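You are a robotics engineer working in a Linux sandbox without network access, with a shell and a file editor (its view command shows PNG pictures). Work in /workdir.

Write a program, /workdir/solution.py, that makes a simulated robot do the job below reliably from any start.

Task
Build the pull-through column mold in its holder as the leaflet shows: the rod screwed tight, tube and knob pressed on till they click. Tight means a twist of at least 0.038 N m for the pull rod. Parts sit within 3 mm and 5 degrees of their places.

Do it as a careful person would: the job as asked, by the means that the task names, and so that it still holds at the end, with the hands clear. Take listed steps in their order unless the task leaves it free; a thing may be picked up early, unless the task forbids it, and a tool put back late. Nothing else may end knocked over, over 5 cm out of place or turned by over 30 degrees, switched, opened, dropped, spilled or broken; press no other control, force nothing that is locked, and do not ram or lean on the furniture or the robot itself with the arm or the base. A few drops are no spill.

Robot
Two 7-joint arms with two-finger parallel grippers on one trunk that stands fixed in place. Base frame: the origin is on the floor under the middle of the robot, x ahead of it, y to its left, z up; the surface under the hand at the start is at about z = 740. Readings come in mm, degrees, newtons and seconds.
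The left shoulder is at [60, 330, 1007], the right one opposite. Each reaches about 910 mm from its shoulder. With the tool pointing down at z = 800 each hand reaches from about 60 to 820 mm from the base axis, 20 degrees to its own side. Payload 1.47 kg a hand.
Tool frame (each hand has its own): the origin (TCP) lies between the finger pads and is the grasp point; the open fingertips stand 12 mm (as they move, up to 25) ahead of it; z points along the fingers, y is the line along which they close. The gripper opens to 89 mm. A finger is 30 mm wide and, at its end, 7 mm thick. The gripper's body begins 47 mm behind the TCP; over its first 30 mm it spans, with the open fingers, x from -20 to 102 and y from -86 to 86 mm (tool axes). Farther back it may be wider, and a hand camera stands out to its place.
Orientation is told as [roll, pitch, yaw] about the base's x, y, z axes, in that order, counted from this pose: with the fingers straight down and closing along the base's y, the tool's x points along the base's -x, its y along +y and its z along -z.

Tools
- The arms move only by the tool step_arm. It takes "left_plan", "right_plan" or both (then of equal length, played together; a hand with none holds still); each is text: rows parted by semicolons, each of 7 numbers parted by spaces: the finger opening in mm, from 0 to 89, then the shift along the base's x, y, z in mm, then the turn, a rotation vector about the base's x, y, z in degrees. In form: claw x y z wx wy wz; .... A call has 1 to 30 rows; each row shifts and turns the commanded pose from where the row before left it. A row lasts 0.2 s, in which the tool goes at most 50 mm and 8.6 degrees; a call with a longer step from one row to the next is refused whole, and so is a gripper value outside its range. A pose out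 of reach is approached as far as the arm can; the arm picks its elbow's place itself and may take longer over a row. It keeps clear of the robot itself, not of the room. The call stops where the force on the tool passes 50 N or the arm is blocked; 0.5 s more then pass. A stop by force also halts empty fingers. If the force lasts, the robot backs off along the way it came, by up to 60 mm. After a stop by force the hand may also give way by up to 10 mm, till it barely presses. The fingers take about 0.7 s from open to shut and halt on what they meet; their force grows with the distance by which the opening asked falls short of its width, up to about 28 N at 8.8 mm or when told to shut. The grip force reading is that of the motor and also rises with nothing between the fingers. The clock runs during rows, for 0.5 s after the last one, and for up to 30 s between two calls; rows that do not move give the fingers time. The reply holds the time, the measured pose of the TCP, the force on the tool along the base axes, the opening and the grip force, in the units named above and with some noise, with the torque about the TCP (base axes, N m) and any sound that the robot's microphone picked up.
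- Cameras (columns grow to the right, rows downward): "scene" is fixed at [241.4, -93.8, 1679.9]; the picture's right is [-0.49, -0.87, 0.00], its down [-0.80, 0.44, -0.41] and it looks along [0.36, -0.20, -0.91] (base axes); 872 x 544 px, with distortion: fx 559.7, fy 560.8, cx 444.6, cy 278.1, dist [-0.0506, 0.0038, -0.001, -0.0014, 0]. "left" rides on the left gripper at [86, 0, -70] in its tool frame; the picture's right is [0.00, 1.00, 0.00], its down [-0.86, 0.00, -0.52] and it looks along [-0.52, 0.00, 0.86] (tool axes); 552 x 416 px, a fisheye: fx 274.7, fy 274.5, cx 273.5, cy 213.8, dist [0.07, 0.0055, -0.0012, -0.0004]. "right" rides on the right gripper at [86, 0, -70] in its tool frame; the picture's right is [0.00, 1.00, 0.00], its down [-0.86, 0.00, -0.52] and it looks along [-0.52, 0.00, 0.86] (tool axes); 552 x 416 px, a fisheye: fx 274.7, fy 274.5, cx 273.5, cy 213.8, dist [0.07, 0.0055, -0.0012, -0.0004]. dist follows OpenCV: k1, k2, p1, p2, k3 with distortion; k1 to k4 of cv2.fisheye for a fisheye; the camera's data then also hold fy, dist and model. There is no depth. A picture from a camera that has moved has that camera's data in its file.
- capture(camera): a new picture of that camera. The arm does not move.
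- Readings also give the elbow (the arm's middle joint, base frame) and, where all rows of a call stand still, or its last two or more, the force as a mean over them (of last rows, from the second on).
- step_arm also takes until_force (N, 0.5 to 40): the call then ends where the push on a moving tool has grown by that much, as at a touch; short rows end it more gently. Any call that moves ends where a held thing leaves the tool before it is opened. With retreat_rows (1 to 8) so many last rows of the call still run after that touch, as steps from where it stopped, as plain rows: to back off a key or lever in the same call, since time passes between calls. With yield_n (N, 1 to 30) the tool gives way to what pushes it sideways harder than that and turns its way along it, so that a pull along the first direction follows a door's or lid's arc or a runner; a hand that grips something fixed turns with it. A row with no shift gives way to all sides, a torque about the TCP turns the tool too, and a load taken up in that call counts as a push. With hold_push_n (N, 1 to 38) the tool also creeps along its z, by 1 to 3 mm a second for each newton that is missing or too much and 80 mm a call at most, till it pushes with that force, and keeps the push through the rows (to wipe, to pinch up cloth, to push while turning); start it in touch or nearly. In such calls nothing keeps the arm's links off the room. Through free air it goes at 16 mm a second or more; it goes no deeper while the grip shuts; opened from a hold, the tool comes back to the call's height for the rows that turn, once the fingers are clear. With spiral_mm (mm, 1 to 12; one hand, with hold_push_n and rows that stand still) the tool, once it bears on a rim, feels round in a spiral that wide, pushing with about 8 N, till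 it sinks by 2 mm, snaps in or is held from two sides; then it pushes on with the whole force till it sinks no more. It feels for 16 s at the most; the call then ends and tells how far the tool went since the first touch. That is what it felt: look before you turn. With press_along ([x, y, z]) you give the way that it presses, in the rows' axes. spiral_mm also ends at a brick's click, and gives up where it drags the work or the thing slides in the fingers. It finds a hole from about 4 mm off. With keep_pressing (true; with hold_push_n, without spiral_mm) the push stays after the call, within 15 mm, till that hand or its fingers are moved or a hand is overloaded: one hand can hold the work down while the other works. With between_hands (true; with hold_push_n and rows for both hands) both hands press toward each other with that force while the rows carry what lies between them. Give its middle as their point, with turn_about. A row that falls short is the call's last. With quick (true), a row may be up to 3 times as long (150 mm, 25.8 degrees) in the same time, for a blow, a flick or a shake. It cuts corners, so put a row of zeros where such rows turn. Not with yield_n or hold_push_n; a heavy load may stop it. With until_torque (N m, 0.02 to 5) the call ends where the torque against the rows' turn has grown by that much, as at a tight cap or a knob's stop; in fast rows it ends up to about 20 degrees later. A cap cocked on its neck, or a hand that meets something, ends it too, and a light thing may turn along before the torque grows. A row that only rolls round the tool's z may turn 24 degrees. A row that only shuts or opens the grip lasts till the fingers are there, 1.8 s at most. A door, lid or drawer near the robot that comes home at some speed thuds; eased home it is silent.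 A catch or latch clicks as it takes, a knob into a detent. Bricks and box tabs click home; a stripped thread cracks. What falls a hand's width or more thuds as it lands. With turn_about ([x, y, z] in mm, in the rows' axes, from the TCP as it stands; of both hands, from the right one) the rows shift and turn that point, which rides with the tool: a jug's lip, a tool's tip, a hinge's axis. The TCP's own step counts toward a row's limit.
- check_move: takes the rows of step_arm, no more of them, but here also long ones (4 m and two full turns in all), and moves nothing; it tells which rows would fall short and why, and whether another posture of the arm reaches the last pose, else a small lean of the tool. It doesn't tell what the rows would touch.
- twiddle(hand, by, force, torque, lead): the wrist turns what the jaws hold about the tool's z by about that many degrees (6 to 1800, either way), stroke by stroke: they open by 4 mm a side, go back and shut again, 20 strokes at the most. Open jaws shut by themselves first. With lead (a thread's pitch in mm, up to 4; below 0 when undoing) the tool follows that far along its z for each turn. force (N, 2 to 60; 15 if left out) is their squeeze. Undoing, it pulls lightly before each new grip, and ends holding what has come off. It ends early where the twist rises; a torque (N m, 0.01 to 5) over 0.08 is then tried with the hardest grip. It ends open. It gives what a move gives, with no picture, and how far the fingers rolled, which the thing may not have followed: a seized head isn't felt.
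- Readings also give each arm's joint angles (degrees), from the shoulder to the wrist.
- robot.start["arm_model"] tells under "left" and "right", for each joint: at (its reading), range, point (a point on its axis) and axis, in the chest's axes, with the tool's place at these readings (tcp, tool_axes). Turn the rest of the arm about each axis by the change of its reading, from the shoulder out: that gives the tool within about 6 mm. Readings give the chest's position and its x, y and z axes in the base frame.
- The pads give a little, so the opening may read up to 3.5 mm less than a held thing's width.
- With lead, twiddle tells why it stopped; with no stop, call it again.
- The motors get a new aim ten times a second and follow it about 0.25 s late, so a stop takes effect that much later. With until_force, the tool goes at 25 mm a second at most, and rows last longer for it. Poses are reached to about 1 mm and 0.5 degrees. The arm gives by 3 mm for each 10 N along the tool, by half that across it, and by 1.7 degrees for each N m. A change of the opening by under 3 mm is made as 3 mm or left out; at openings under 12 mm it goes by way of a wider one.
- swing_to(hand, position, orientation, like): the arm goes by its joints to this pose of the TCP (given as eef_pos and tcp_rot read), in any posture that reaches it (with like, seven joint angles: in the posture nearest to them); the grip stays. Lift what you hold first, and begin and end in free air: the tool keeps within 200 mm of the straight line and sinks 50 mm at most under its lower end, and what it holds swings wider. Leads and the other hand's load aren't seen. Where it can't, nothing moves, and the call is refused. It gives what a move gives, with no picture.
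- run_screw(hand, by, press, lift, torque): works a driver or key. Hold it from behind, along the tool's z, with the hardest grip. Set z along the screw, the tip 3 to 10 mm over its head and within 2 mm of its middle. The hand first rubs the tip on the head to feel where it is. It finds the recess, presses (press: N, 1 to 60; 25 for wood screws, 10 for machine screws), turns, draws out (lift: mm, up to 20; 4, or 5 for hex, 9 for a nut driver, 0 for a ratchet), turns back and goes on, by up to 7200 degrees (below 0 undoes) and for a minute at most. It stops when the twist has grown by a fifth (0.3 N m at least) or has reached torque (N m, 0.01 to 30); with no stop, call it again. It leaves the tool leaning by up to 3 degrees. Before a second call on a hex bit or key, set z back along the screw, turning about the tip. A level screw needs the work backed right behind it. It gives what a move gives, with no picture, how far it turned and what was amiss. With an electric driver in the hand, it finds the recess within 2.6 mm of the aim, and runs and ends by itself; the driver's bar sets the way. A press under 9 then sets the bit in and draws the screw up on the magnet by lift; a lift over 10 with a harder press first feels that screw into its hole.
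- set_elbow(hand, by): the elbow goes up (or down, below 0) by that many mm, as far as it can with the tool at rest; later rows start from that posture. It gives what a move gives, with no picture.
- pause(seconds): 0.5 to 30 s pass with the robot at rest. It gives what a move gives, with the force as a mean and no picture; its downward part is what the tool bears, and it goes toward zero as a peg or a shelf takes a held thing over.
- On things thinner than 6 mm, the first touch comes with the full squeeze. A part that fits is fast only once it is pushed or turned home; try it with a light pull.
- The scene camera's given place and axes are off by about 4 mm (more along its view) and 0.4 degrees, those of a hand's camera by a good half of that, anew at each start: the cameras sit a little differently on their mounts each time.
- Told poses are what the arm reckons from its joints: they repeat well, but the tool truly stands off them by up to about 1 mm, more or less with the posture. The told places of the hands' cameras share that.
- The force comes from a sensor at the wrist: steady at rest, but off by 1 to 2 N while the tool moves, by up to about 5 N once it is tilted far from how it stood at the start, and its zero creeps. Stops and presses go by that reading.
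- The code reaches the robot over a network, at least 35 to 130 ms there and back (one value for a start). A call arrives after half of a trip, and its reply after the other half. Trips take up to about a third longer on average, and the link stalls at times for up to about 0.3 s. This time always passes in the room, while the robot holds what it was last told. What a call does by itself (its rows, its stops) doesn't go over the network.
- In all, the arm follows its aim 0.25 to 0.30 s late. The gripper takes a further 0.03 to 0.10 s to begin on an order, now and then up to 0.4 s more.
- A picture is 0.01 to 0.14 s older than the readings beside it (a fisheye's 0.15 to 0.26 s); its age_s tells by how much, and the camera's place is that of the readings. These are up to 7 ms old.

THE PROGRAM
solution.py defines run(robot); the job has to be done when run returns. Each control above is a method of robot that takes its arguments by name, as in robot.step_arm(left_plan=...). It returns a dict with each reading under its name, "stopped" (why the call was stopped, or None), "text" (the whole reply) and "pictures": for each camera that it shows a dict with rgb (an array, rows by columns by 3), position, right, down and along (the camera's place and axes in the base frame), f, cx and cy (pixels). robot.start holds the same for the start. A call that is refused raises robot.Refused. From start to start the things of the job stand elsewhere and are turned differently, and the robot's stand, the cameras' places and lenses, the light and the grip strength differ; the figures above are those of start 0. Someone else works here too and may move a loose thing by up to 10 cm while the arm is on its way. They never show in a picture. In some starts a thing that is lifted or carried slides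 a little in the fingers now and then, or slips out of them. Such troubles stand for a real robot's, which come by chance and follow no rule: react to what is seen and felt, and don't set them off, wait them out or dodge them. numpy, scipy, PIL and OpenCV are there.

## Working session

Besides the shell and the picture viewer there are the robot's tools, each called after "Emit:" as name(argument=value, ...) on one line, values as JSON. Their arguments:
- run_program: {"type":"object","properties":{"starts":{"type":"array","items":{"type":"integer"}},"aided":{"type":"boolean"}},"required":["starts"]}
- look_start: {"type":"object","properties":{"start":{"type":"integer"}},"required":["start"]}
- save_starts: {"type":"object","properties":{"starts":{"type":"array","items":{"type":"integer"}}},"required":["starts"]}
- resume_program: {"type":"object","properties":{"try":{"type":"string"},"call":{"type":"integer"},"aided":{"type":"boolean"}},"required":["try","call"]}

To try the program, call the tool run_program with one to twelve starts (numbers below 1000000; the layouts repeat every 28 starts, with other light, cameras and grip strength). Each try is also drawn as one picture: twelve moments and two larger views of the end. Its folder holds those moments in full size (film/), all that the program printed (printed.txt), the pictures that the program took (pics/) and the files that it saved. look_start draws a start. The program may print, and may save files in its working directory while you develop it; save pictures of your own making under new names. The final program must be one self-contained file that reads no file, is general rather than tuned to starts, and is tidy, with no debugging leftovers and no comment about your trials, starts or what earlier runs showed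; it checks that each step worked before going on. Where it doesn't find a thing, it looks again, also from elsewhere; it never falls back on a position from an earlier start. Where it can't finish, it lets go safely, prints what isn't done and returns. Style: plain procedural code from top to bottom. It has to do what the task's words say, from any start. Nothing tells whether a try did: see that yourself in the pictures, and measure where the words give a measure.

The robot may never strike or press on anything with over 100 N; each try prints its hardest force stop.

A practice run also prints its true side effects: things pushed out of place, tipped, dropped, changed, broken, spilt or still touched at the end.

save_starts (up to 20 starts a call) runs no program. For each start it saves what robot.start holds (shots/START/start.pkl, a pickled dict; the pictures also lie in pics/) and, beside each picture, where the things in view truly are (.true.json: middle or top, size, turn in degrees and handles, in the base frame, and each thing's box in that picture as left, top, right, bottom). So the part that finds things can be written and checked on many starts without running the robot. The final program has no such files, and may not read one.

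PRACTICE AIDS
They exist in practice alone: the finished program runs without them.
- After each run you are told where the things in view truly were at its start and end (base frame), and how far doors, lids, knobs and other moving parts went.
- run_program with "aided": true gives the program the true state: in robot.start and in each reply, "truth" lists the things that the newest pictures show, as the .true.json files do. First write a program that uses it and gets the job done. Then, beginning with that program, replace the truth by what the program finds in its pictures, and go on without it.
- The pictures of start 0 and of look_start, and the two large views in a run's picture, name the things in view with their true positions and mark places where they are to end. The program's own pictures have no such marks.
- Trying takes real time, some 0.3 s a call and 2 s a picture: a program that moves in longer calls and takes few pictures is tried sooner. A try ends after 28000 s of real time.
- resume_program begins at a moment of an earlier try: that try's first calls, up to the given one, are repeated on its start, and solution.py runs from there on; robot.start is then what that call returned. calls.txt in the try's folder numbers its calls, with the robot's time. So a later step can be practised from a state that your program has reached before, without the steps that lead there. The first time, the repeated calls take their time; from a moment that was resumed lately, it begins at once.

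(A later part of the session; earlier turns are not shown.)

```bash
cd /workdir && ls && cat t.py
```

```text
cam.py
dev.py
dims.py
e1.py
e10.py
e11.py
e12.py
e13.py
e14.py
e2.py
e3.py
e4.py
e5.py
e6.py
e7.py
e8.py
e9.py
fit0.py
g1.py
g2.py
g3.py
g4.py
g5.py
g6.py
g7.py
g8.py
h1.py
h10.py
h2.py
h3.py
h4.py
h5.py
h6.py
h7.py
h8.py
h9.py
lib0.py
lib1.py
mk.sh
mont.py
off.py
p.py
pics
rep.py
runs
shots
show.sh
solution.py
start0
summ.py
t.py
v.py
w


# ---------------------------------------------------------------- moving and looking

def note(reply):
    """Keep the readings of a reply, and tell why its call was stopped."""
    now.tool = frame(reply["right_eef_pos"], Rotation.from_euler("xyz", reply["right_tcp_rot"], degrees=True).as_rotvec(degrees=True)) @ DOWN
    now.opening, now.squeeze = reply["right_opening"], reply["right_grip_force"]
    now.force = np.array(reply["right_contact_force"], float)
    now.heard += str(reply.get("heard") or "")
    return reply["stopped"]


def holds(name):
    return abs(now.opening - GRIPS[name].held) < 3 and now.squeeze > 2.5


def send(rows, **options):
    """Play rows with the right hand; tells whether they were stopped."""
    stopped = None
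    while rows and not stopped:
        stopped = note(now.robot.step_arm(right_plan=";".join(rows[:30]), **options))
        rows = rows[30:]
    if stopped:
        now.aim = now.tool
    if now.load and not holds(now.load):
        name, now.load = now.load, None
        raise Mishap(f"the {name} has slipped from the fingers")
    return bool(stopped)


def move(*goals, step=45, pressing=False, **options):
    """Move the tool through some poses; tells whether it was stopped on the way."""
    rows = [" ".join(f"{number:.3f}" for number in (now.claw, *(end - start)[:3, 3], *turn_of(end @ inv(start))))
            for start, end in itertools.pairwise(path_through([now.aim, *goals], step))]
    now.aim = goals[-1]
    stopped = send(rows, **options)
    if not stopped and not pressing:
        aim, reached = numbers_of(now.aim), numbers_of(now.tool)
        aim += (reached - aim) * (0.25 if norm(reached - aim) < 2.5 else 1)
        now.aim = hand_pose(aim[:3], aim[3], aim[4:])
    return stopped


def grip(opening):
    if opening != now.claw:
        now.claw = opening
        send([f"{opening:.1f} 0 0 0 0 0 0"])


def travel(goal):
    """Take the hand to a pose in free air."""
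    if move(*route(goal), goal):
        raise Mishap("the hand was stopped on its way")
    for _ in range(2):
        if norm((now.tool - goal)[:3]) > 1.5:
            move(goal)
    if norm((now.tool - goal)[:3]) > 4:
        raise Mishap("the hand did not get where it should")


def creep(goal, force, step=5):
    """Move the tool in a line, but not against something; tells whether it got there."""
    return not (move(goal, step=step, until_force=force) and move(goal, step=1, until_force=force))


def look():
    """A picture from the hand at rest."""
    note(now.robot.pause(seconds=0.5))
    view = dict(now.robot.capture(camera="right")["pictures"]["right"], tool=now.tool, opening=now.opening)
    if now.wood is not None:
        develop(view)
    return view


def look_from(tools):
    views = []
    for tool in tools:
        travel(tool)
        views.append(look())
    return views


def survey(shift=0):
    """Pictures of the whole table from above."""
    places = [(480, -560), (480, -330), (480, -100), (690, -100), (690, -330), (690, -560)]
    return look_from(hand_pose((x - abs(shift), y + shift, now.table + 300), 180 + shift / 2, (0, -15)) for x, y in places)


def get_ready(robot):
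    """Bring the left hand out of the way and the right one into its working posture."""
    now.robot, now.heard, now.claw, now.load, now.wood = robot, "", WIDE, None, None
    now.table, now.poses, now.built, now.clutter = 740, {}, [], np.zeros((0, 3))
    note(robot.start)
    picture = robot.start["pictures"]["right"]
    axes = Rotation.from_matrix(np.transpose([picture[key] for key in ("right", "down", "along")]))
    now.mount = inv(now.tool) @ frame(picture["position"], axes.as_rotvec(degrees=True))
    robot.step_arm(**{f"{hand}_plan": ";".join([f"{WIDE} 0 0 {max(1080 - robot.start[hand + '_eef_pos'][2], 0) / 8:.1f} 0 0 0"] * 8)
                      for hand in ("left", "right")})
    for hand, place in (("left", [380, 380, 1100]), ("right", [420, -450, 1080])):
        note(robot.swing_to(hand=hand, position=place, orientation=[0, 0, 180], like=[0, 0, 0, 100, 0, 90, 0]))
    now.aim = now.tool


def find_holder(shift):
    """Find the holder and calibrate the camera on it; returns all pictures taken."""
    views = survey(shift)
    now.wood = wood_colour(views)
    for view in views:
        develop(view, 12)
    holder, sure = search("holder", views, table_cells(views)[1])
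    if sure < 0.9:
        raise Mishap("the holder is not to be seen")
    views += look_from(hand_pose(holder[:3, 3] + (-15, 0, 205), yaw) for yaw in (90, 180, 270))
    now.poses["holder"] = holder
    if min(calibrate(views) for _ in range(2)) < 0.45:
        del now.poses["holder"]
        raise Mishap("the pictures of the holder do not agree")
    for view in views:
        develop(view)
    now.poses["holder"] = fit("holder", now.poses["holder"], views[-3:], (2, 2, 2, 0.001, 0.001, 1))[0]
    now.table = now.poses["holder"][2, 3]
    trace("holder", now.poses["holder"][:3, 3], yaw_of(now.poses["holder"]))
    return views


def near_seat(name, views):
    """The pose in which the pictures show a part in its seat or on a rim above it, and how sure that is."""
    heights = {0, -HOME.get(name, 0), *(depth for _, _, depth in RIMS[name])} - {-1}
    fits = [fit(name, raised(seat_pose(name), height), views, (1, 1, 1, 1, 1, 1), reaches=(4, 3, 2, 1.5)) for height in heights]
    pose, share, evidence = max(fits, key=lambda result: result[1])
    trace("near_seat", name, (inv(seat_pose(name)) @ pose)[:3, 3], turn_of(inv(seat_pose(name)) @ pose), [f[1] for f in fits], evidence, overlap(name, pose, views, np.zeros((1, 3))))
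    return pose, 2 * share if name == "rod" else share + overlap(name, pose, views, np.zeros((1, 3)))[0] + 0.2


def take_stock(views):
    """Find the block and all parts that are not yet in place, and map everything else."""
    table, floor = table_cells(views)
    loose = [name for name in ("screen", "cup", "lid", "knob", "tube", "block", "cone", "rod") if name not in now.built]
    now.poses = {name: pose for name, pose in now.poses.items() if name not in loose}
    for wanted in (1.2, 0.9):
        for name in loose:
            if name not in now.poses:
                finds = [rod_in_block(views) if name == "rod" else search(name, views, floor)]
                if name == ORDER[len(now.built)]:
                    finds.append(near_seat(name, views))
                pose, sure = max(finds, key=lambda find: find[1])
                trace("stock", name, sure, pose is not None and (middle_of(name, pose), tilt_of(pose), yaw_of(pose)))
                if sure > wanted:
                    now.poses[name] = pose
    map_clutter(views, table)


def inspect(name):
    """Look at a part in the column from two sides."""
    top = apply(seat_pose(name), 2 * MODEL[name]["middle"])
    place = (*top[:2], max(top[2] + 60, top_of_column() + 30))
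    yaws = (180, 110) if numbers_of(now.aim)[3] > 150 else (110, 180)
    tools = [hand_pose(place, yaw) for yaw in yaws]
    while min(clearance(hand_boxes(WIDE), tool, obstacles()) for tool in tools) < 12:
        tools = [raised(tool, 20) for tool in tools]
    grip(WIDE)
    now.poses[name], sure = near_seat(name, look_from(tools))
    if sure < 0.9:
        del now.poses[name]
        raise Mishap(f"the {name} is not to be seen in its seat")


def height_over_seat(name, pose):
    """How high a part stands over its seat, or infinity if it is beside it or askew."""
    off = inv(seat_pose(name)) @ pose
    return off[2, 3] if norm(off[:2, 3]) < 2.5 and tilt_of(off) < 4 else np.inf


# ---------------------------------------------------------------- handling the parts

def locate(name):
    """Look at a part from where the hand is; returns how it lies off the pose it was thought to have."""
    view, before = look(), now.poses[name]
    leeway = (2, 2, 0.3, 1, 1, 0.01) if name == "rod" else (3, 3, 0.3, 0.5, 0.5, 3)
    pose, share, evidence = fit(name, before, [view], leeway)
    trace("locate", name, middle_of(name, pose) - middle_of(name, before), turn_of(pose @ inv(before)), share, evidence, overlap(name, pose, [view], np.zeros((1, 3))))
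    if share < 0.45:
        raise Mishap(f"the {name} is no longer where it was")
    now.poses[name] = pose
    return pose @ inv(before)


def reach_for(name, tool, opening):
    """Bring the open fingers round a part; returns the tool's pose."""
    grip(WIDE)
    travel(backed(tool))
    tool = locate(name) @ tool
    grip(opening)
    move(backed(tool, STAND_OFF - 10))
    if not creep(tool, 4):
        trace("bump", (inv(tool) @ now.tool)[:3, 3], now.force)
        move(backed(tool), step=10)
        raise Mishap(f"the fingers met something on their way to the {name}")
    return tool


def pick_up(plan):
    name = plan.name
    reach_for(name, plan.take, plan.opening)
    pose = now.poses[name]
    if name == "tube" and (plan.take @ inv(plan.grip))[:3, 2] @ pose[:3, 2] < 0:
        pose = turned(name, pose, 180 * pose[:3, 0])
    grip(GRIPS[name].asked)
    trace("gripped", name, now.opening, now.squeeze, now.force, (inv(now.tool) @ pose @ frame(plan.grip[:3, 3] * UP))[:3, 3])
    if not holds(name):
        grip(plan.opening)
        move(backed(now.aim), step=10)
        raise Mishap(f"the fingers did not close on the {name}")
    now.load, now.held, now.taken = name, inv(now.tool) @ pose, (pose, now.tool)
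    del now.poses[name]
    if move(raised(now.aim, 45), step=5, until_force=15):
        raise Mishap(f"the {name} does not come free")


def squeezed(pose):
    """The pose of the part in the fingers, with the narrowing that the grip gives a soft one."""
    narrow = np.diag([1, GRIPS[now.load].held / GRIPS[now.load].width if now.load == "cup" else 1, 1, 1])
    return now.tool @ narrow @ inv(now.tool) @ pose


def sight_load(view):
    """Measure the part in the fingers, in which it may have slid."""
    name = now.load
    start = squeezed(now.tool @ now.held)
    pose, share, _ = fit(name, start, [view], (0.5, 0.2, 0.3, 0.15, 0.15, 0.15), now.tool)
    if share < 0.6:
        poses = [turned(name, start, pitch * now.tool[:3, 1]) for pitch in range(-30, 31, 5)]
        shifts = grid(range(-12, 13, 2), [0], range(-12, 13, 2)) @ now.tool[:3, :3].T
        for guess in (start, best_overlap(name, poses, [without_others(view, name)], shifts)[0]):
            slid, slid_share, _ = fit(name, guess, [view], (3, 0.3, 3, 0.5, 5, 0.5), now.tool, reaches=(9, 6, 4, 2, 1.5, 1.5))
            trace("slid?", share, slid_share, (inv(now.tool) @ slid @ inv(start) @ now.tool @ now.held - now.held)[:3, 3], turn_of(inv(now.tool) @ slid @ inv(start) @ now.tool))
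            if slid_share > share + 0.15:
                pose, share = slid, slid_share
    held = inv(now.tool) @ pose @ inv(start) @ now.tool @ now.held
    trace("load", name, (held - now.held)[:3, 3], turn_of(held @ inv(now.held)), share)
    now.held = held


def sight_rim(view, rim, touching):
    """Measure the part in the fingers and the rim that it has to pass in one picture, so that their errors cancel."""
    name, (base, height, _) = now.load, RIMS[now.load][rim]
    load, below = now.tool @ now.held, now.poses[base]
    pivot = frame(middle_of(name, load) - now.tool[:3, 3]) @ now.tool
    centre = apply(below, height * UP)

    def moved(numbers):
        shift = pivot @ frame(numbers[:3], numbers[3:6]) @ inv(pivot)
        rise = (shift @ load)[2, 3] - centre[2] if touching else numbers[8]
        return shift, frame(centre + (*numbers[6:8], rise), numbers[9:]) @ frame(-centre) @ below

    def poses_for(numbers):
        shift, pose = moved(numbers)
        return to_camera(view) @ np.array([shift @ squeezed(load), pose])

    others = {other: pose for other, pose in now.poses.items() if other != base}
    items = [(view, name, now.poses), (view, base, {**others, name: squeezed(load)})]
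    numbers, lengths = align(items, poses_for, (0.2, 0.1, 0.3, 0.05, 0.05, 0.05, 0.15, 0.15, 0.1, 0.03, 0.03, 0.2), (5, 3, 2, 1.5, 1.5))
    trace("rim", base, touching, numbers, (moved(numbers)[1] - below)[2, 3], lengths[:, 0] / (lengths.sum(1) + 1))
    if lengths[1, 0] > 0.4 * lengths[1].sum():
        shift, now.poses[base] = moved(numbers)
        now.held = inv(now.tool) @ shift @ load


def tool_for(goal, tool):
    """The tool's pose, near a given one, in which the part in the fingers has a pose or one just like it."""
    turn = yaw_of(inv(goal) @ tool @ now.held)
    return goal @ frame(turn=(0, 0, turn if now.load in ROUND else 90 * round(turn / 90))) @ inv(now.held)


def let_go(opening):
    name, now.load = now.load, None
    now.poses[name] = now.tool @ now.held
    grip(opening)
    move(backed(now.aim), step=15)


def set_down(goal, tool, opening):
    """Put the part in the fingers on the table in some pose, with the tool about in another."""
    travel(raised(tool_for(goal, tool), 35))
    sight_load(look())
    tool = tool_for(goal, tool)
    move(raised(tool, 12), step=5)
    creep(raised(tool, -5), 3, 1)
    let_go(opening)


def feel_in(plan):
    """Bring the part in the fingers over its seat and try it there, lightly, round and round, till it goes in."""
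    name = plan.name
    depths = np.array([depth for _, _, depth in RIMS[name]])
    travel(raised(tool_for(seat_pose(name), plan.put), top_of_column() + 25 - seat_pose(name)[2, 3]))
    touched, tries, seen_at = False, np.zeros(len(depths), int), np.inf
    while tries.sum() < 50:
        fresh = abs(now.tool[2, 3] - seen_at) > 1 or tries.sum() % 4 == 0
        if fresh:
            view, seen_at = look(), now.tool[2, 3]
            sight_load(view)
        height = (now.tool @ now.held - seat_pose(name))[2, 3]
        if touched and height < min(depths[-1] / 2, 2.5):
            trace("seated", name, height, tries, now.force)
            return
        rim = np.count_nonzero(depths[:-1] > height + 3)
        if fresh:
            sight_rim(view, rim, touched and abs(height - depths[rim]) < 2.5)
        off = inv(seat_pose(name, rim)) @ now.tool @ now.held
        trace("feel", name, touched, height, off[:2, 3], off[:2, 2] * 57.3, (yaw_of(off) + 45) % 90 - 45, now.force)
        tries[rim] += touched
        offset = 0.2 * np.sqrt(tries[rim]) * np.array([np.cos(2.4 * tries[rim]), np.sin(2.4 * tries[rim]), 0])
        tool = tool_for(frame(offset) @ seat_pose(name, rim), now.tool)
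        if min(clearance(hand_boxes(now.opening), tool, obstacles()), 50 * (1.1 - strain(tool))) < 0.1:
            raise Mishap(f"the {name} has slid too far in the fingers")
        move(*[raised(now.aim, 2)] * touched, raised(tool, height + 2 * touched))
        if height > depths[rim] + 55:
            touched = not creep(raised(tool, depths[rim] + 15), 3)
        else:
            if height > depths[rim] + 6:
                move(raised(tool, depths[rim] + 4), step=3, until_force=3)
            move(raised(tool, -4), step=1, until_force=3)
            touched = True
    raise Mishap(f"the {name} does not go into its seat")


def bring(name):
    """Bring a part into its seat."""
    for _ in range(5):
        if name not in now.poses:
            raise Mishap(f"the {name} is not to be seen")
        if height_over_seat(name, now.poses[name]) < 2:
            return
        plan, to_seat = next_move(name)
        pick_up(plan)
        if to_seat:
            feel_in(plan)
            let_go(plan.release)
            inspect(name)
        else:
            set_down(plan.put @ inv(plan.grip), plan.put, plan.release)
            grip(WIDE)
            take_stock(survey())
    raise Mishap(f"the {name} does not stay in its seat")


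def screw_tight():
    """Turn the rod into the screen's hub till it resists well over the twist asked for."""
    top = apply(now.poses["rod"], 155 * UP)
    reach_for("rod", hand_pose(top + (fingertip(8) - 30) * UP), 24)
    for _ in range(6):
        reply = now.robot.twiddle(hand="right", by=1800, lead=1, torque=0.06)
        tight = "twist" in (note(reply) or "") and abs(reply["fingers rolled"]) < 120
        trace("twiddle", reply["stopped"], reply["fingers rolled"], numbers_of(now.tool))
        if tight:
            break
    now.aim, now.claw = now.tool, now.opening
    grip(24)
    move(backed(now.aim), step=15)
    inspect("rod")
    if not tight or height_over_seat("rod", now.poses["rod"]) > 2 - HOME["rod"]:
        raise Mishap("the rod is not screwed tight")


def press_home(name):
    """Press on a part with the fingertips, step by step and without drifting aside, till it clicks."""
    pose, opening = now.poses[name], 39 if name == "tube" else 0
    tool = hand_pose(apply(pose, 2 * MODEL[name]["middle"]) + fingertip(opening) * UP,
                     180 + ((yaw_of(pose) + 45) % 90 - 45) * (name == "tube"))
    travel(raised(tool, STAND_OFF))
    grip(opening)
    move(raised(tool, 5), step=10)
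    move(raised(tool, -5), step=1, until_force=3)
    start, aim = numbers_of(now.tool), numbers_of(now.aim)
    rest = now.aim
    for _ in range(30):
        trace("press", name, numbers_of(now.tool) - start, now.force, now.heard)
        if "snap" in now.heard or now.force[2] > 41:
            break
        drift = numbers_of(now.tool) - start
        aim -= drift * (0.7, 0.7, 0, 0, 0.7, 0.7) + (0, 0, 2, 0, 0, 0)
        if move(hand_pose(aim[:3], aim[3], aim[4:]), pressing=True):
            break
    move(rest, raised(rest, STAND_OFF), step=5)
    inspect(name)
    if "snap" not in now.heard or height_over_seat(name, now.poses[name]) > 2:
        raise Mishap(f"the {name} has not clicked home")


def recover():
    """Get the hand free and empty after a mishap."""
    if now.load:
        move(raised(now.aim, max(top_of_column() + 25 - (now.tool @ now.held)[2, 3], 0)), step=10)
        set_down(*now.taken, GRIPS[now.load].width + 10)
    grip(WIDE)


def run(robot):
    get_ready(robot)
    mishaps = 0
    while len(now.built) < len(ORDER) and mishaps < 3:
        try:
            recover()
            shift = (0, 50, -50)[mishaps % 3]
            take_stock(survey(shift) if "holder" in now.poses else find_holder(shift))
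            for name in ORDER[len(now.built):]:
                now.heard = ""
                bring(name)
                if name == "rod":
                    screw_tight()
                elif name in HOME and "snap" not in now.heard:
                    press_home(name)
                now.built.append(name)
        except (Mishap, robot.Refused) as mishap:
            print(f"Mishap: {mishap}.")
            trace("MISHAP", mishap)
            mishaps += 1
    move(raised(now.aim, max(now.table + 300 - now.aim[2, 3], 0)))
    if len(now.built) < len(ORDER):
        print("Not in place:", ", ".join(ORDER[len(now.built):]))
    else:
        print("The column mold is built.")
```

```bash
cd /workdir && cat v.py
```

```text
"""Builds the pull-through column mold in its holder, with the right hand and its camera.

Every part is found by fitting a model of it to pictures, taken with a grip that
is checked against everything else on the table, measured again in the fingers,
felt into its seat and then looked at.  Lengths are in mm and angles in degrees.
A pose is a 4 x 4 matrix; a part's own frame lies in the middle of its underside.
"""
import collections
import itertools
import types

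import cv2
import numpy as np
from numpy.linalg import inv, norm
from scipy import ndimage
from scipy.spatial.transform import Rotation

ORDER = ["cup", "screen", "rod", "tube", "lid", "cone", "knob"]

# The outline of each thing, ring by ring: (height, radius) or (height, half x, half y).
RINGS = {
    "holder": [(0, 0, 0), (0, 44, 49), (20, 44, 49), (20, 29.7, 29.7), (10, 29.7, 29.7), (10, 0, 0)],
    "block": [(0, 0, 0), (0, 50, 24), (30, 50, 24), (30, 0, 0)],
    "cup": [(0, 0, 0), (0, 28.7, 28.7), (25, 28.7, 28.7), (25, 25.5, 25.5), (9, 25.5, 25.5),
            (9, 21.3, 21.3), (5, 21.3, 21.3), (5, 0, 0)],
    "screen": [(0, 0, 0), (0, 21.1, 21.1), (3.8, 21.1, 21.1), (3.8, 7.5), (20, 7.5), (20, 2.9), (10, 2.9), (10, 0)],
    "rod": [(0, 0), (0, 2.5), (10, 2.5), (10, 4), (145, 4), (145, 2.5), (155, 2.5), (155, 0)],
    "tube": [(0, 22.7, 22.7), (0, 25, 25), (100, 25, 25), (100, 22.7, 22.7), (0, 22.7, 22.7), (0, 25, 25)],
    "lid": [(6, 8.5), (6, 19, 19), (0, 19, 19), (0, 21.3, 21.3), (6, 21.3, 21.3), (6, 24.8, 24.8),
            (16, 24.8, 24.8), (16, 8.5), (6, 8.5), (6, 19, 19)],
    "cone": [(0, 4.5), (0, 7.5), (14, 7.5), (14, 11.7), (17.5, 11.7), (34, 25.7), (44, 25.7), (44, 24),
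             (35, 24), (16, 4.5), (0, 4.5), (0, 7.5)],
    "knob": [(0, 0), (0, 11.6), (19, 11.6), (22, 9.3), (22, 0)],
    "finger": [(0, 0, 0), (0, 14.5, 20), (2, 14.5, 20), (2, 15.5, 21), (7, 15.5, 21), (7, 0, 0)],
}
COLOUR = {"holder": "brown", "block": "pale", "cup": "teal", "screen": "orange", "rod": "pale",
          "tube": "pale", "lid": "teal", "cone": "pale", "knob": "black"}
# The tilts at which a thing can rest on the table, the likeliest first.
RESTS = {"holder": [0], "block": [0], "cup": [0, 90, 180], "screen": [0, 128], "rod": [90], "tube": [90, 0],
         "lid": [0, 90, 180], "cone": [0, 62, 180], "knob": [0, 90]}
ROUND = ("rod", "cone", "knob")

DOWN = np.diag([-1.0, 1, -1, 1])
UP = np.array([0.0, 0, 1])

# What the program knows at the moment.
now = types.SimpleNamespace()


class Mishap(Exception):
    """A step that did not go as planned."""


# ---------------------------------------------------------------- geometry

def frame(shift=(0, 0, 0), turn=(0, 0, 0)):
    """The pose with this origin and this rotation vector."""
    pose = np.eye(4)
    pose[:3, :3] = cv2.Rodrigues(np.radians(np.array(turn, float)))[0]
    pose[:3, 3] = shift
    return pose


def turn_of(pose):
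    return Rotation.from_matrix(pose[:3, :3]).as_rotvec(degrees=True)


def tilt_of(pose):
    return np.degrees(np.arccos(np.clip(pose[2, 2], -1, 1)))


def apply(pose, points):
    return np.asarray(points, float) @ pose[:3, :3].T + pose[:3, 3]


def unit(vectors):
    return vectors / np.maximum(norm(vectors, axis=-1, keepdims=True), 1e-9)


def loft(rings):
    """A model from its rings: pieces of edge with the faces on both sides, triangles and surface points."""
    angle = np.radians(np.arange(0, 360, 7.5))
    circle = np.c_[np.cos(angle), np.sin(angle)]
    square = circle / np.abs(circle).max(1, keepdims=True)
    corner = np.array([np.c_[circle * ring[1] if len(ring) == 2 else square * ring[1:], np.full(48, ring[0])]
                       for ring in rings])
    beside = np.roll(corner, -1, 1)
    normal = unit(np.cross(beside[1:] - corner[:-1], corner[1:] - beside[:-1]))
    edges = [((corner[k] + beside[k]) / 2, beside[k] - corner[k], normal[k - 1], normal[k])
             for k in range(1, len(rings) - 1)]
    surface = list(corner)
    for k, rise in enumerate(np.diff(corner, axis=0)):
        count = int(norm(rise, axis=1).min() / 3) + 1
        for share in (np.arange(count) + 0.5) / count:
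            surface.append(corner[k] + share * rise)
            if abs(rise[0, 2]) > 2:
                edges.append((surface[-1], rise / count, normal[k], np.roll(normal[k], 1, 0)))
    surface = np.concatenate([ring + share * (np.roll(ring, -1, 0) - ring) for share in (0, 0.33, 0.67) for ring in surface])
    surface = surface[np.unique(np.round(surface / 3), axis=0, return_index=True)[1]]
    few = corner[:, 6::12] if all(len(ring) == 3 for ring in rings) else corner
    next_few = np.roll(few, -1, 1)
    triangles = np.concatenate([np.stack([few[:-1], next_few[:-1], next_few[1:]], 2),
                                np.stack([few[:-1], next_few[1:], few[1:]], 2)]).reshape(-1, 3, 3)
    point, along, face_a, face_b = (np.concatenate(column) for column in zip(*edges))
    corners = few.reshape(-1, 3)
    return dict(point=point, along=along, face_a=face_a, face_b=face_b, triangles=triangles, surface=surface,
                corners=corners, middle=(corners.max(0) + corners.min(0)) / 2, half=np.ptp(corners, axis=0) / 2)


MODEL = {name: loft(rings) for name, rings in RINGS.items()}


def middle_of(name, pose):
    return apply(pose, MODEL[name]["middle"])


def resting(name, tilt, yaw, place):
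    """The pose of a thing that rests on the table with its middle over a place."""
    pose = frame(turn=(0, 0, yaw)) @ frame(turn=(0, tilt, 0))
    lowest = apply(pose, MODEL[name]["corners"])[:, 2].min()
    return frame([*(place[:2] - middle_of(name, pose)[:2]), now.table - lowest]) @ pose


def fingertip(opening):
    """How far the fingertips stand ahead of the TCP."""
    return np.sqrt(55 ** 2 - (opening / 2 - 9) ** 2) - 30


def hand_boxes(opening):
    """The hand as boxes in the tool's frame, each as its lowest and its highest corner."""
    gap, tip = opening / 2, fingertip(opening)
    finger = [(15.5, gap, gap + 7, tip - 42, tip), (8, gap, gap + 13, tip - 42, tip - 10),
              (14, gap - 4, gap + 26, -50, tip - 36), (14, 0, gap + 41, -90, -42)]
    boxes = [[(-x, y0, z0), (x, y1, z1)] for x, y0, y1, z0, z1 in finger]
    boxes += [[(-x, -y1, z0), (x, -y0, z1)] for x, y0, y1, z0, z1 in finger]
    boxes += [[(-24, -52, -85), (24, 52, -47)], [(-38, -52, -160), (38, 52, -85)], [(-53, -17, -118), (0, 17, -83)],
              [(72, -16, -101), (109, 16, -65)], [(30, -16, -132), (90, 16, -90)], [(-45, -45, -300), (45, 45, -160)]]
    return np.array(boxes, float)


def box_corners(boxes):
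    return np.stack([boxes[:, pick, [0, 1, 2]] for pick in itertools.product((0, 1), repeat=3)], 1)


# ---------------------------------------------------------------- pictures

def project(view, points):
    """Where points in the camera's frame lie in its picture."""
    off_axis = np.hypot(points[..., 0], points[..., 1])
    angle = np.arctan2(off_axis, points[..., 2])
    bent = angle * np.polyval([*view["dist"][3::-1], 1], angle ** 2) / np.maximum(off_axis, 1e-9)
    return points[..., :2] * bent[..., None] * (view["f"], view["fy"]) + (view["cx"], view["cy"])


def to_camera(view):
    return inv(view["tool"] @ now.mount)


def pixels(view, points):
    return project(view, apply(to_camera(view), points))


def value_at(image, places):
    """An image's values at these pixels, and those of its border for pixels outside of it."""
    places = np.clip(places + 0.5, 0, (image.shape[1] - 1, image.shape[0] - 1)).astype(int)
    return image[places[..., 1], places[..., 0]]


def outline(places):
    return cv2.convexHull(places.astype(np.float32))[:, 0]


def silhouette(view, name, pose):
    return outline(pixels(view, apply(pose, MODEL[name]["corners"]))).round().astype(int)


def ramp(values, low, high):
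    return np.clip((values - low) / (high - low), 0, 1)


def develop(view, margin=5):
    """Balance a picture on the table's wood, sort its pixels by colour and mark those the hand leaves free."""
    view["image"] = cv2.GaussianBlur(view["rgb"] * np.float32((110, 90, 60) / now.wood), (0, 0), 0.7)
    red, green, blue = np.log((cv2.GaussianBlur(view["image"], (0, 0), 0.7) + 1) / np.float32((111, 91, 61))).transpose(2, 0, 1)
    tape = ramp(blue - green, 0.45, 0.55) * ramp(green - red, 0.25, 0.35)
    teal = ramp(green - red, 0.35, 0.55) * (1 - tape)
    orange = ramp(red - blue, 0.22, 0.42) * ramp(red - green, 0.05, 0.15)
    brown = ramp(red + 0.7 * blue - 1.7 * green, 0.03, 0.12) * ramp(green, -0.2, -0.5) * (1 - orange)
    plain = (1 - teal) * (1 - orange) * (1 - brown)
    dark = ramp(green - 0.7 * (blue - red), -0.65, -0.9)
    pale = ramp(blue - red, 0.14, 0.3)
    view.update(teal=teal, orange=orange, brown=brown, black=(1 - teal) * (1 - 0.4 * np.maximum(brown, orange)) * ramp(green - 0.7 * (blue - red), -0.5, -0.85),
                pale=plain * pale * (1 - tape) * ramp(green, -0.9, -0.6),
                table=np.maximum(plain * (1 - pale) * (1 - dark), cv2.dilate(tape, np.ones((5, 5)))))
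    hand = np.ones(red.shape, np.uint8)
    cv2.circle(hand, (int(view["cx"]), int(view["cy"])), 325, 0, -1)
    for corners in box_corners(hand_boxes(view["opening"])[:8]):
        cv2.fillConvexPoly(hand, outline(project(view, apply(inv(now.mount), corners))).astype(int), 1)
    hand[int(project(view, apply(inv(now.mount), (17, 0, -47)))[1]):] = 1
    view["free"] = np.float32(1 - cv2.dilate(hand, np.ones((2 * margin + 1,) * 2, np.uint8)))
    view["free"][[0, -1]] = view["free"][:, [0, -1]] = 0


def finger_poses(opening):
    """The poses of both fingers' models in the tool's frame."""
    return [frame((0, side * opening / 2, fingertip(opening) - 21), (-90 * side, 0, 0)) for side in (-1, 1)]


def hidden(points, triangles):
    """Which points lie behind one of the triangles, all in the camera's frame."""
    side_a, side_b, back = triangles[:, 1] - triangles[:, 0], triangles[:, 2] - triangles[:, 0], -triangles[:, 0]
    normal = np.cross(side_a, side_b)
    facing = -points @ normal.T
    facing[np.abs(facing) < 1e-9] = 1e-9
    a = points @ np.cross(side_b, back).T / facing
    b = points @ np.cross(back, side_a).T / facing
    share = (back * normal).sum(1) / facing
    return ((a >= 0) & (b >= 0) & (a + b <= 1) & (share > 0) & (share < 1 - 0.6 / norm(points, axis=1)[:, None])).any(1)


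def edges_in_view(view, name, pose, others):
    """The pieces of a model's outline and creases that a picture should show; the pose is in the camera's frame."""
    model = MODEL[name]
    sight = unit(inv(pose)[:3, 3] - model["point"])
    a, b = (sight * model["face_a"]).sum(1), (sight * model["face_b"]).sum(1)
    crease = (model["face_a"] * model["face_b"]).sum(1) < 0.85
    shown = ((a > 0) != (b > 0)) | (crease & (np.minimum(a, b) > 0.12))
    points = apply(pose, model["point"])
    if name == "finger":
        shown &= (apply(now.mount, points)[:, 2] > fingertip(view["opening"]) - 22) & (model["point"][:, 2] != 2)
    else:
        shown &= value_at(view["free"], project(view, points)) > 0
    shown = np.flatnonzero(shown)
    for other, where in [(name, pose)] + [(other, to_camera(view) @ where) for other, where in others.items()]:
        off = norm(np.cross(unit(points[shown]), middle_of(other, where)), axis=1)
        near = off < norm(MODEL[other]["half"])
        shown = np.setdiff1d(shown, shown[near][hidden(points[shown[near]], apply(where, MODEL[other]["triangles"]))])
    return model["point"][shown], model["along"][shown]


def match_edges(view, points, alongs, reach):
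    """For each piece of edge: the picture's nearest edge, the way across it, its clearness and the piece's length."""
    start, end = project(view, points - alongs / 2), project(view, points + alongs / 2)
    place, along = project(view, points), unit(end - start)
    across = along[:, ::-1] * (-1, 1)
    steps = np.arange(-reach - 1, reach + 1.1, 0.5)
    profile = 0
    for aside in (-1.5, 0, 1.5):
        line = np.float32((place + aside * along)[:, None] + steps[:, None] * across[:, None])
        profile = profile + cv2.remap(view["image"], line, None, cv2.INTER_CUBIC, borderMode=cv2.BORDER_REPLICATE) / 3
    slope = norm(profile[:, 2:] - profile[:, :-2], axis=2)
    peak = (slope[:, 1:-1] >= slope[:, 2:]) & (slope[:, 1:-1] > slope[:, :-2])
    worth = peak * np.sqrt(slope[:, 1:-1]) * np.exp(-(steps[2:-2] / reach) ** 2)
    best = worth.argmax(1)
    before, top, after = (slope[np.arange(len(best)), best + k] for k in range(3))
    offset = steps[best + 2] + np.clip(0.25 * (before - after) / np.minimum(before - 2 * top + after, -1e-6), -1, 1)
    return (place + offset[:, None] * across, across, ramp(top, 1.5, 8) * (worth.max(1) > 0),
            np.minimum(norm(end - start, axis=1), 6))


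def align(items, poses_for, leeway, reaches):
    """Vary some numbers, from zero and within about their leeway, till models lie on the pictures' edges.

    An item is a picture, a model's name and the things that may hide it; poses_for gives each item's pose in
    the camera's frame.  Returns the numbers and, for each item, the lengths of edge that fit and that do not.
    """
    numbers = np.zeros(len(leeway))
    stiffness = np.diag(np.array(leeway, float) ** -2)
    lengths = np.zeros((len(items), 2))
    for reach in reaches:
        poses = poses_for(numbers)
        if reach in (reaches[0], 2):
            edges = {k: edges_in_view(view, name, poses[k], others) for k, (view, name, others) in enumerate(items)}
            edges = {k: edge for k, edge in edges.items() if len(edge[0])}
        if not edges:
            return numbers, lengths
        found, across, clear, length = map(np.concatenate, zip(*(
            match_edges(items[k][0], apply(poses[k], point), along @ poses[k][:3, :3].T, reach)
            for k, (point, along) in edges.items())))

        def misses(trial):
            moved = poses_for(trial)
            places = np.concatenate([project(items[k][0], apply(moved[k], edge[0])) for k, edge in edges.items()])
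            return ((places - found) * across).sum(1)

        miss = misses(numbers)
        gradient = np.array([misses(numbers + step) - miss for step in 0.01 * np.eye(len(numbers))]).T / 0.01
        for _ in range(4):
            weight = clear * length / 3 / (1 + (4 * miss / reach) ** 2)
            change = -np.linalg.solve(gradient.T * weight @ gradient + stiffness,
                                      gradient.T @ (weight * miss) + stiffness @ numbers)
            numbers, miss = numbers + change, miss + gradient @ change
    owner = np.concatenate([np.full(len(edge[0]), k) for k, edge in edges.items()])
    good = clear * (np.abs(miss) < 0.9)
    np.add.at(lengths, owner, np.c_[good, 1 - good] * length[:, None])
    return numbers, lengths


def fit(name, pose, views, leeway, axes=np.eye(4), others=None, reaches=(6, 4, 2, 1.5, 1.5)):
    """Fit a thing's pose to pictures, with leeway along and about some axes through its middle.

    Returns the pose, the share of its edges that fit, and their length less half of those that do not,
    counted in lengths of its outline.
    """
    pivot = axes.copy()
    pivot[:3, 3] = middle_of(name, pose)
    cameras = [to_camera(view) for view in views]
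    others = {other: where for other, where in (now.poses if others is None else others).items() if other != name}

    def moved(numbers):
        return pivot @ frame(numbers[:3], numbers[3:]) @ inv(pivot) @ pose

    numbers, lengths = align([(view, name, others) for view in views],
                             lambda numbers: np.array(cameras) @ moved(numbers), leeway, reaches)
    pose = moved(numbers)
    good, bad = lengths.sum(0)
    rim = sum(cv2.arcLength(outline(pixels(view, apply(pose, MODEL[name]["corners"]))), True)
              for view, length in zip(views, lengths) if length.any())
    return pose, good / (good + bad + 1), (good - bad / 2) / (rim + 1)


def overlap(name, pose, views, shifts, on_table=False):
    """For each shift of a thing: how far the pictures show its colour inside its outline and not around it."""
    model = MODEL[name]
    coloured = 30 if name == "block" else 0  # the block's sides mirror the table
    surface, corners = (points[points[:, 2] >= coloured] for points in (model["surface"], model["corners"]))
    surface, corners = apply(pose, surface[::len(surface) // 70 + 1]), apply(pose, corners)
    middle = middle_of(name, pose)
    sums = np.zeros((4, len(shifts)))
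    for view in views:
        inside, rim = pixels(view, surface), outline(pixels(view, corners))
        run = np.r_[0, np.cumsum(norm(np.roll(rim, -1, 0) - rim, axis=1))]
        rim = np.array([np.interp(np.arange(32) / 32 * run[-1], run, [*axis, axis[0]]) for axis in rim.T]).T
        outward = unit(np.roll(rim, -1, 0) - np.roll(rim, 1, 0))[:, ::-1] * (1, -1)
        moves = (pixels(view, middle + shifts) - pixels(view, middle))[:, None]
        for row, places in ((0, inside + unit(rim.mean(0) - inside) + moves), (2, rim + 2.5 * outward + moves)):
            free, value = value_at(view["free"], places), value_at(view[COLOUR[name]], places)
            if row and on_table:
                value = 0.7 * value + 0.3 * (1 - value_at(view["table"], places))
            sums[row:row + 2] += (free * value).mean(1), free.mean(1)
    return sums[0] / (sums[1] + 0.1) - (sums[2] + 0.05) / (sums[3] + 0.1)


def best_overlap(name, poses, views, shifts, on_table=False):
    """The best of some poses, each with each of some shifts, and its score."""
    scores = np.array([overlap(name, pose, views, shifts, on_table) for pose in poses]) - 0.001 * norm(shifts, axis=1)
    pose, shift = np.unravel_index(scores.argmax(), scores.shape)
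    return frame(shifts[shift]) @ poses[pose], scores.max()


def grid(*axes):
    return np.stack(np.meshgrid(*axes, indexing="ij"), -1).reshape(-1, len(axes)).astype(float)


def turned(name, pose, turn):
    """A thing's pose after a turn about its middle."""
    middle = middle_of(name, pose)
    return frame(middle, turn) @ frame(-middle) @ pose


# ---------------------------------------------------------------- finding things on the table

FLOOR_X, FLOOR_Y = np.arange(160, 1100, 4), np.arange(-900, 300, 4)
FLOOR_SHAPE = (len(FLOOR_X), len(FLOOR_Y))


def mosaic(views, colour, height):
    """How much of a colour the pictures show over each cell of the table, on average, at a height."""
    cells = grid(FLOOR_X, FLOOR_Y, [height])
    total = count = 0
    for view in views:
        places = pixels(view, cells)
        free = value_at(view["free"], places)
        total, count = total + free * value_at(view[colour], places), count + free
    return (total / (count + 0.3)).reshape(FLOOR_SHAPE)


def without_others(view, name):
    """A picture in which the other known parts no longer count for this thing's colour."""
    colour = view[COLOUR[name]].copy()
    for other, pose in now.poses.items():
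        if other not in (name, "holder", "rod"):
            cv2.fillConvexPoly(colour, silhouette(view, other, pose), 0.2)
    return {**view, COLOUR[name]: colour}


def search(name, views, floor):
    """The pose in which the pictures show a thing on the table, or None, and how sure that is."""
    model = MODEL[name]
    views = [without_others(view, name) for view in views]
    seen = floor * mosaic(views, COLOUR[name], now.table + min(2 * model["half"][2], 35) - 5)
    size = model["half"][1] / 4
    blobs = ndimage.gaussian_filter(seen, size / 2) - ndimage.gaussian_filter(seen, size * 1.6)
    peaks = np.argwhere((blobs == ndimage.maximum_filter(blobs, int(1.5 * size) + 1)) & (blobs > 0.1))
    span = model["half"].max() * np.linspace(-0.48, 0.48, 9)
    guesses = []
    for i, j in sorted(peaks, key=lambda peak: -blobs[tuple(peak)])[:10]:
        place = np.array([FLOOR_X[i], FLOOR_Y[j], now.table])
        near = [view for view in views if value_at(view["free"], pixels(view, place))]
        on_holder = name in ORDER and norm(place - now.poses["holder"][:3, 3]) < 60
        for tilt in RESTS[name]:
            period = 360 if tilt % 180 else 1 if name in ROUND else 90 if name in ORDER else 180
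            poses = [resting(name, tilt, yaw, place) for yaw in range(0, period, 15)]
            shifts = grid(span, span, (0, 10, 20) if on_holder else [0])
            guesses.append((*best_overlap(name, poses, near, shifts, True), near, tilt))
    results = [(None, 0)]
    for pose, score, near, tilt in sorted(guesses, key=lambda guess: -guess[1])[:6]:
        if score > 0.2:
            poses = [turned(name, pose, (0, 0, yaw)) for yaw in (0, -4, 4, -8, 8)]
            pose, score = best_overlap(name, poses, near, grid(span / 3, span / 3, [0]), True)
            pose = fit(name, pose, near, (10, 10, 1, 0.5, 0.5, 10), reaches=(7, 5, 3, 2))[0]
            pose, _, evidence = fit(name, pose, near, (3, 3, 2, 1, 1, 3), reaches=(2, 1.5, 1.5))
            results.append((pose, score + evidence / 2 + 0.1 * (tilt == RESTS[name][0])))
    return max(results, key=lambda result: result[1])


def rod_in_block(views):
    """The rod's pose if it stands in one of the block's holes, or None, and how sure that is."""
    if "block" not in now.poses:
        return None, 0
    holes = [frame((*apply(now.poses["block"], (x, 0, 0))[:2], now.table + 4)) for x in (-31.5, 31.5)]
    fits = [fit("rod", hole, views, (1, 1, 1, 0.5, 0.5, 0.01), reaches=(3, 2, 1.5)) for hole in holes]
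    pose, share, _ = max(fits, key=lambda result: result[1])
    return pose, 2 * share


def table_cells(views):
    """The cells of the table's top up to its near and its right edge, and those of them free of large things."""
    wood = ndimage.gaussian_filter(mosaic(views, "table", now.table), 2) > 0.5
    near = np.argmax(wood.mean(1) > 0.55)
    side = np.argmax(wood[near:near + 90].mean(0) > 0.55)
    table = np.zeros(FLOOR_SHAPE, bool)
    table[near + 3:, side + 3:] = True
    patches, _ = ndimage.label(table & ~ndimage.grey_opening(~wood & table, 30))
    return table, patches == np.bincount(patches[patches > 0]).argmax()


def map_clutter(views, table):
    """Points on whatever else stands on the table: all that no picture shows to be open air or a known thing."""
    levels = np.arange(3, 290, 6)
    cells = grid(FLOOR_X, FLOOR_Y, [now.table])
    height = np.where(ndimage.binary_erosion(table, iterations=3), levels[-1], 0).ravel()
    ranges = []
    for view in views:
        reach = np.float32(view["table"] > 0.5) * 1e4
        for name, pose in now.poses.items():
            patch = np.zeros(reach.shape, np.uint8)
            cv2.fillConvexPoly(patch, silhouette(view, name, pose), 1)
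            far = norm(apply(to_camera(view) @ pose, MODEL[name]["corners"]), axis=1).max()
            reach = np.maximum(reach, cv2.dilate(patch, np.ones((5, 5))) * (far + 10))
        ranges.append(reach * view["free"])
    for level in levels[:-1]:
        for view, reach in zip(views, ranges):
            solid = np.flatnonzero(height > level)
            points = apply(to_camera(view), cells[solid] + (0, 0, level))
            height[solid[norm(points, axis=1) < value_at(reach, project(view, points))]] = level
    height = ndimage.grey_closing(ndimage.grey_opening(height.reshape(FLOOR_SHAPE), 3), 5)
    lean = 3 * FLOOR_X[:, None]  # the leaflets lean away, which no picture from the front can show
    height = np.minimum(height, np.minimum.accumulate(np.maximum(height, 12) - lean) + lean)
    now.open_floor = table & (height < 5)
    solid = height[:, :, None] > levels
    solid[:, :, 1:] |= solid[:, :, :-1]
    i, j, k = np.nonzero(solid & ~ndimage.binary_erosion(solid, border_value=1))
    now.clutter = np.c_[FLOOR_X[i], FLOOR_Y[j], now.table + levels[k]]


def wood_colour(views):
    """The usual colour of the table in some pictures."""
    colours = []
    for view in views:
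        places = pixels(view, grid(range(400, 750, 12), range(-650, -50, 12), [now.table]))
        colours.append(value_at(view["rgb"], places[((places > 10) & (places < (540, 235))).all(1)]))
    return np.median(np.concatenate(colours), 0)


def calibrate(views):
    """Fit the camera's place on the hand, and the holder's on the table, to pictures of the holder and the fingers."""
    mount, holder = now.mount, now.poses["holder"]
    items = [(view, "holder", {}) for view in views] + [(view, "finger", {}) for view in views for _ in (0, 1)]

    def corrected(numbers):
        return mount @ frame(numbers[:3], numbers[3:6]), frame(numbers[6:9]) @ holder @ frame(turn=(0, 0, numbers[9]))

    def poses_for(numbers):
        camera, pose = corrected(numbers)
        return ([inv(view["tool"] @ camera) @ pose for view in views]
                + [inv(camera) @ finger for view in views for finger in finger_poses(view["opening"])])

    numbers, lengths = align(items, poses_for, (4, 4, 4, 1, 1, 1, 10, 10, 10, 5), (12, 8, 5, 3, 2, 1.5, 1.5))
    now.mount, now.poses["holder"] = corrected(numbers)
    trace("calibrate", now.mount[:3, 3], numbers[3:6], now.poses["holder"][:3, 3], turn_of(now.poses["holder"])[2], lengths[:, 0] / (lengths.sum(1) + 1))
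    return lengths[:, 0].sum() / (lengths.sum() + 1)
```

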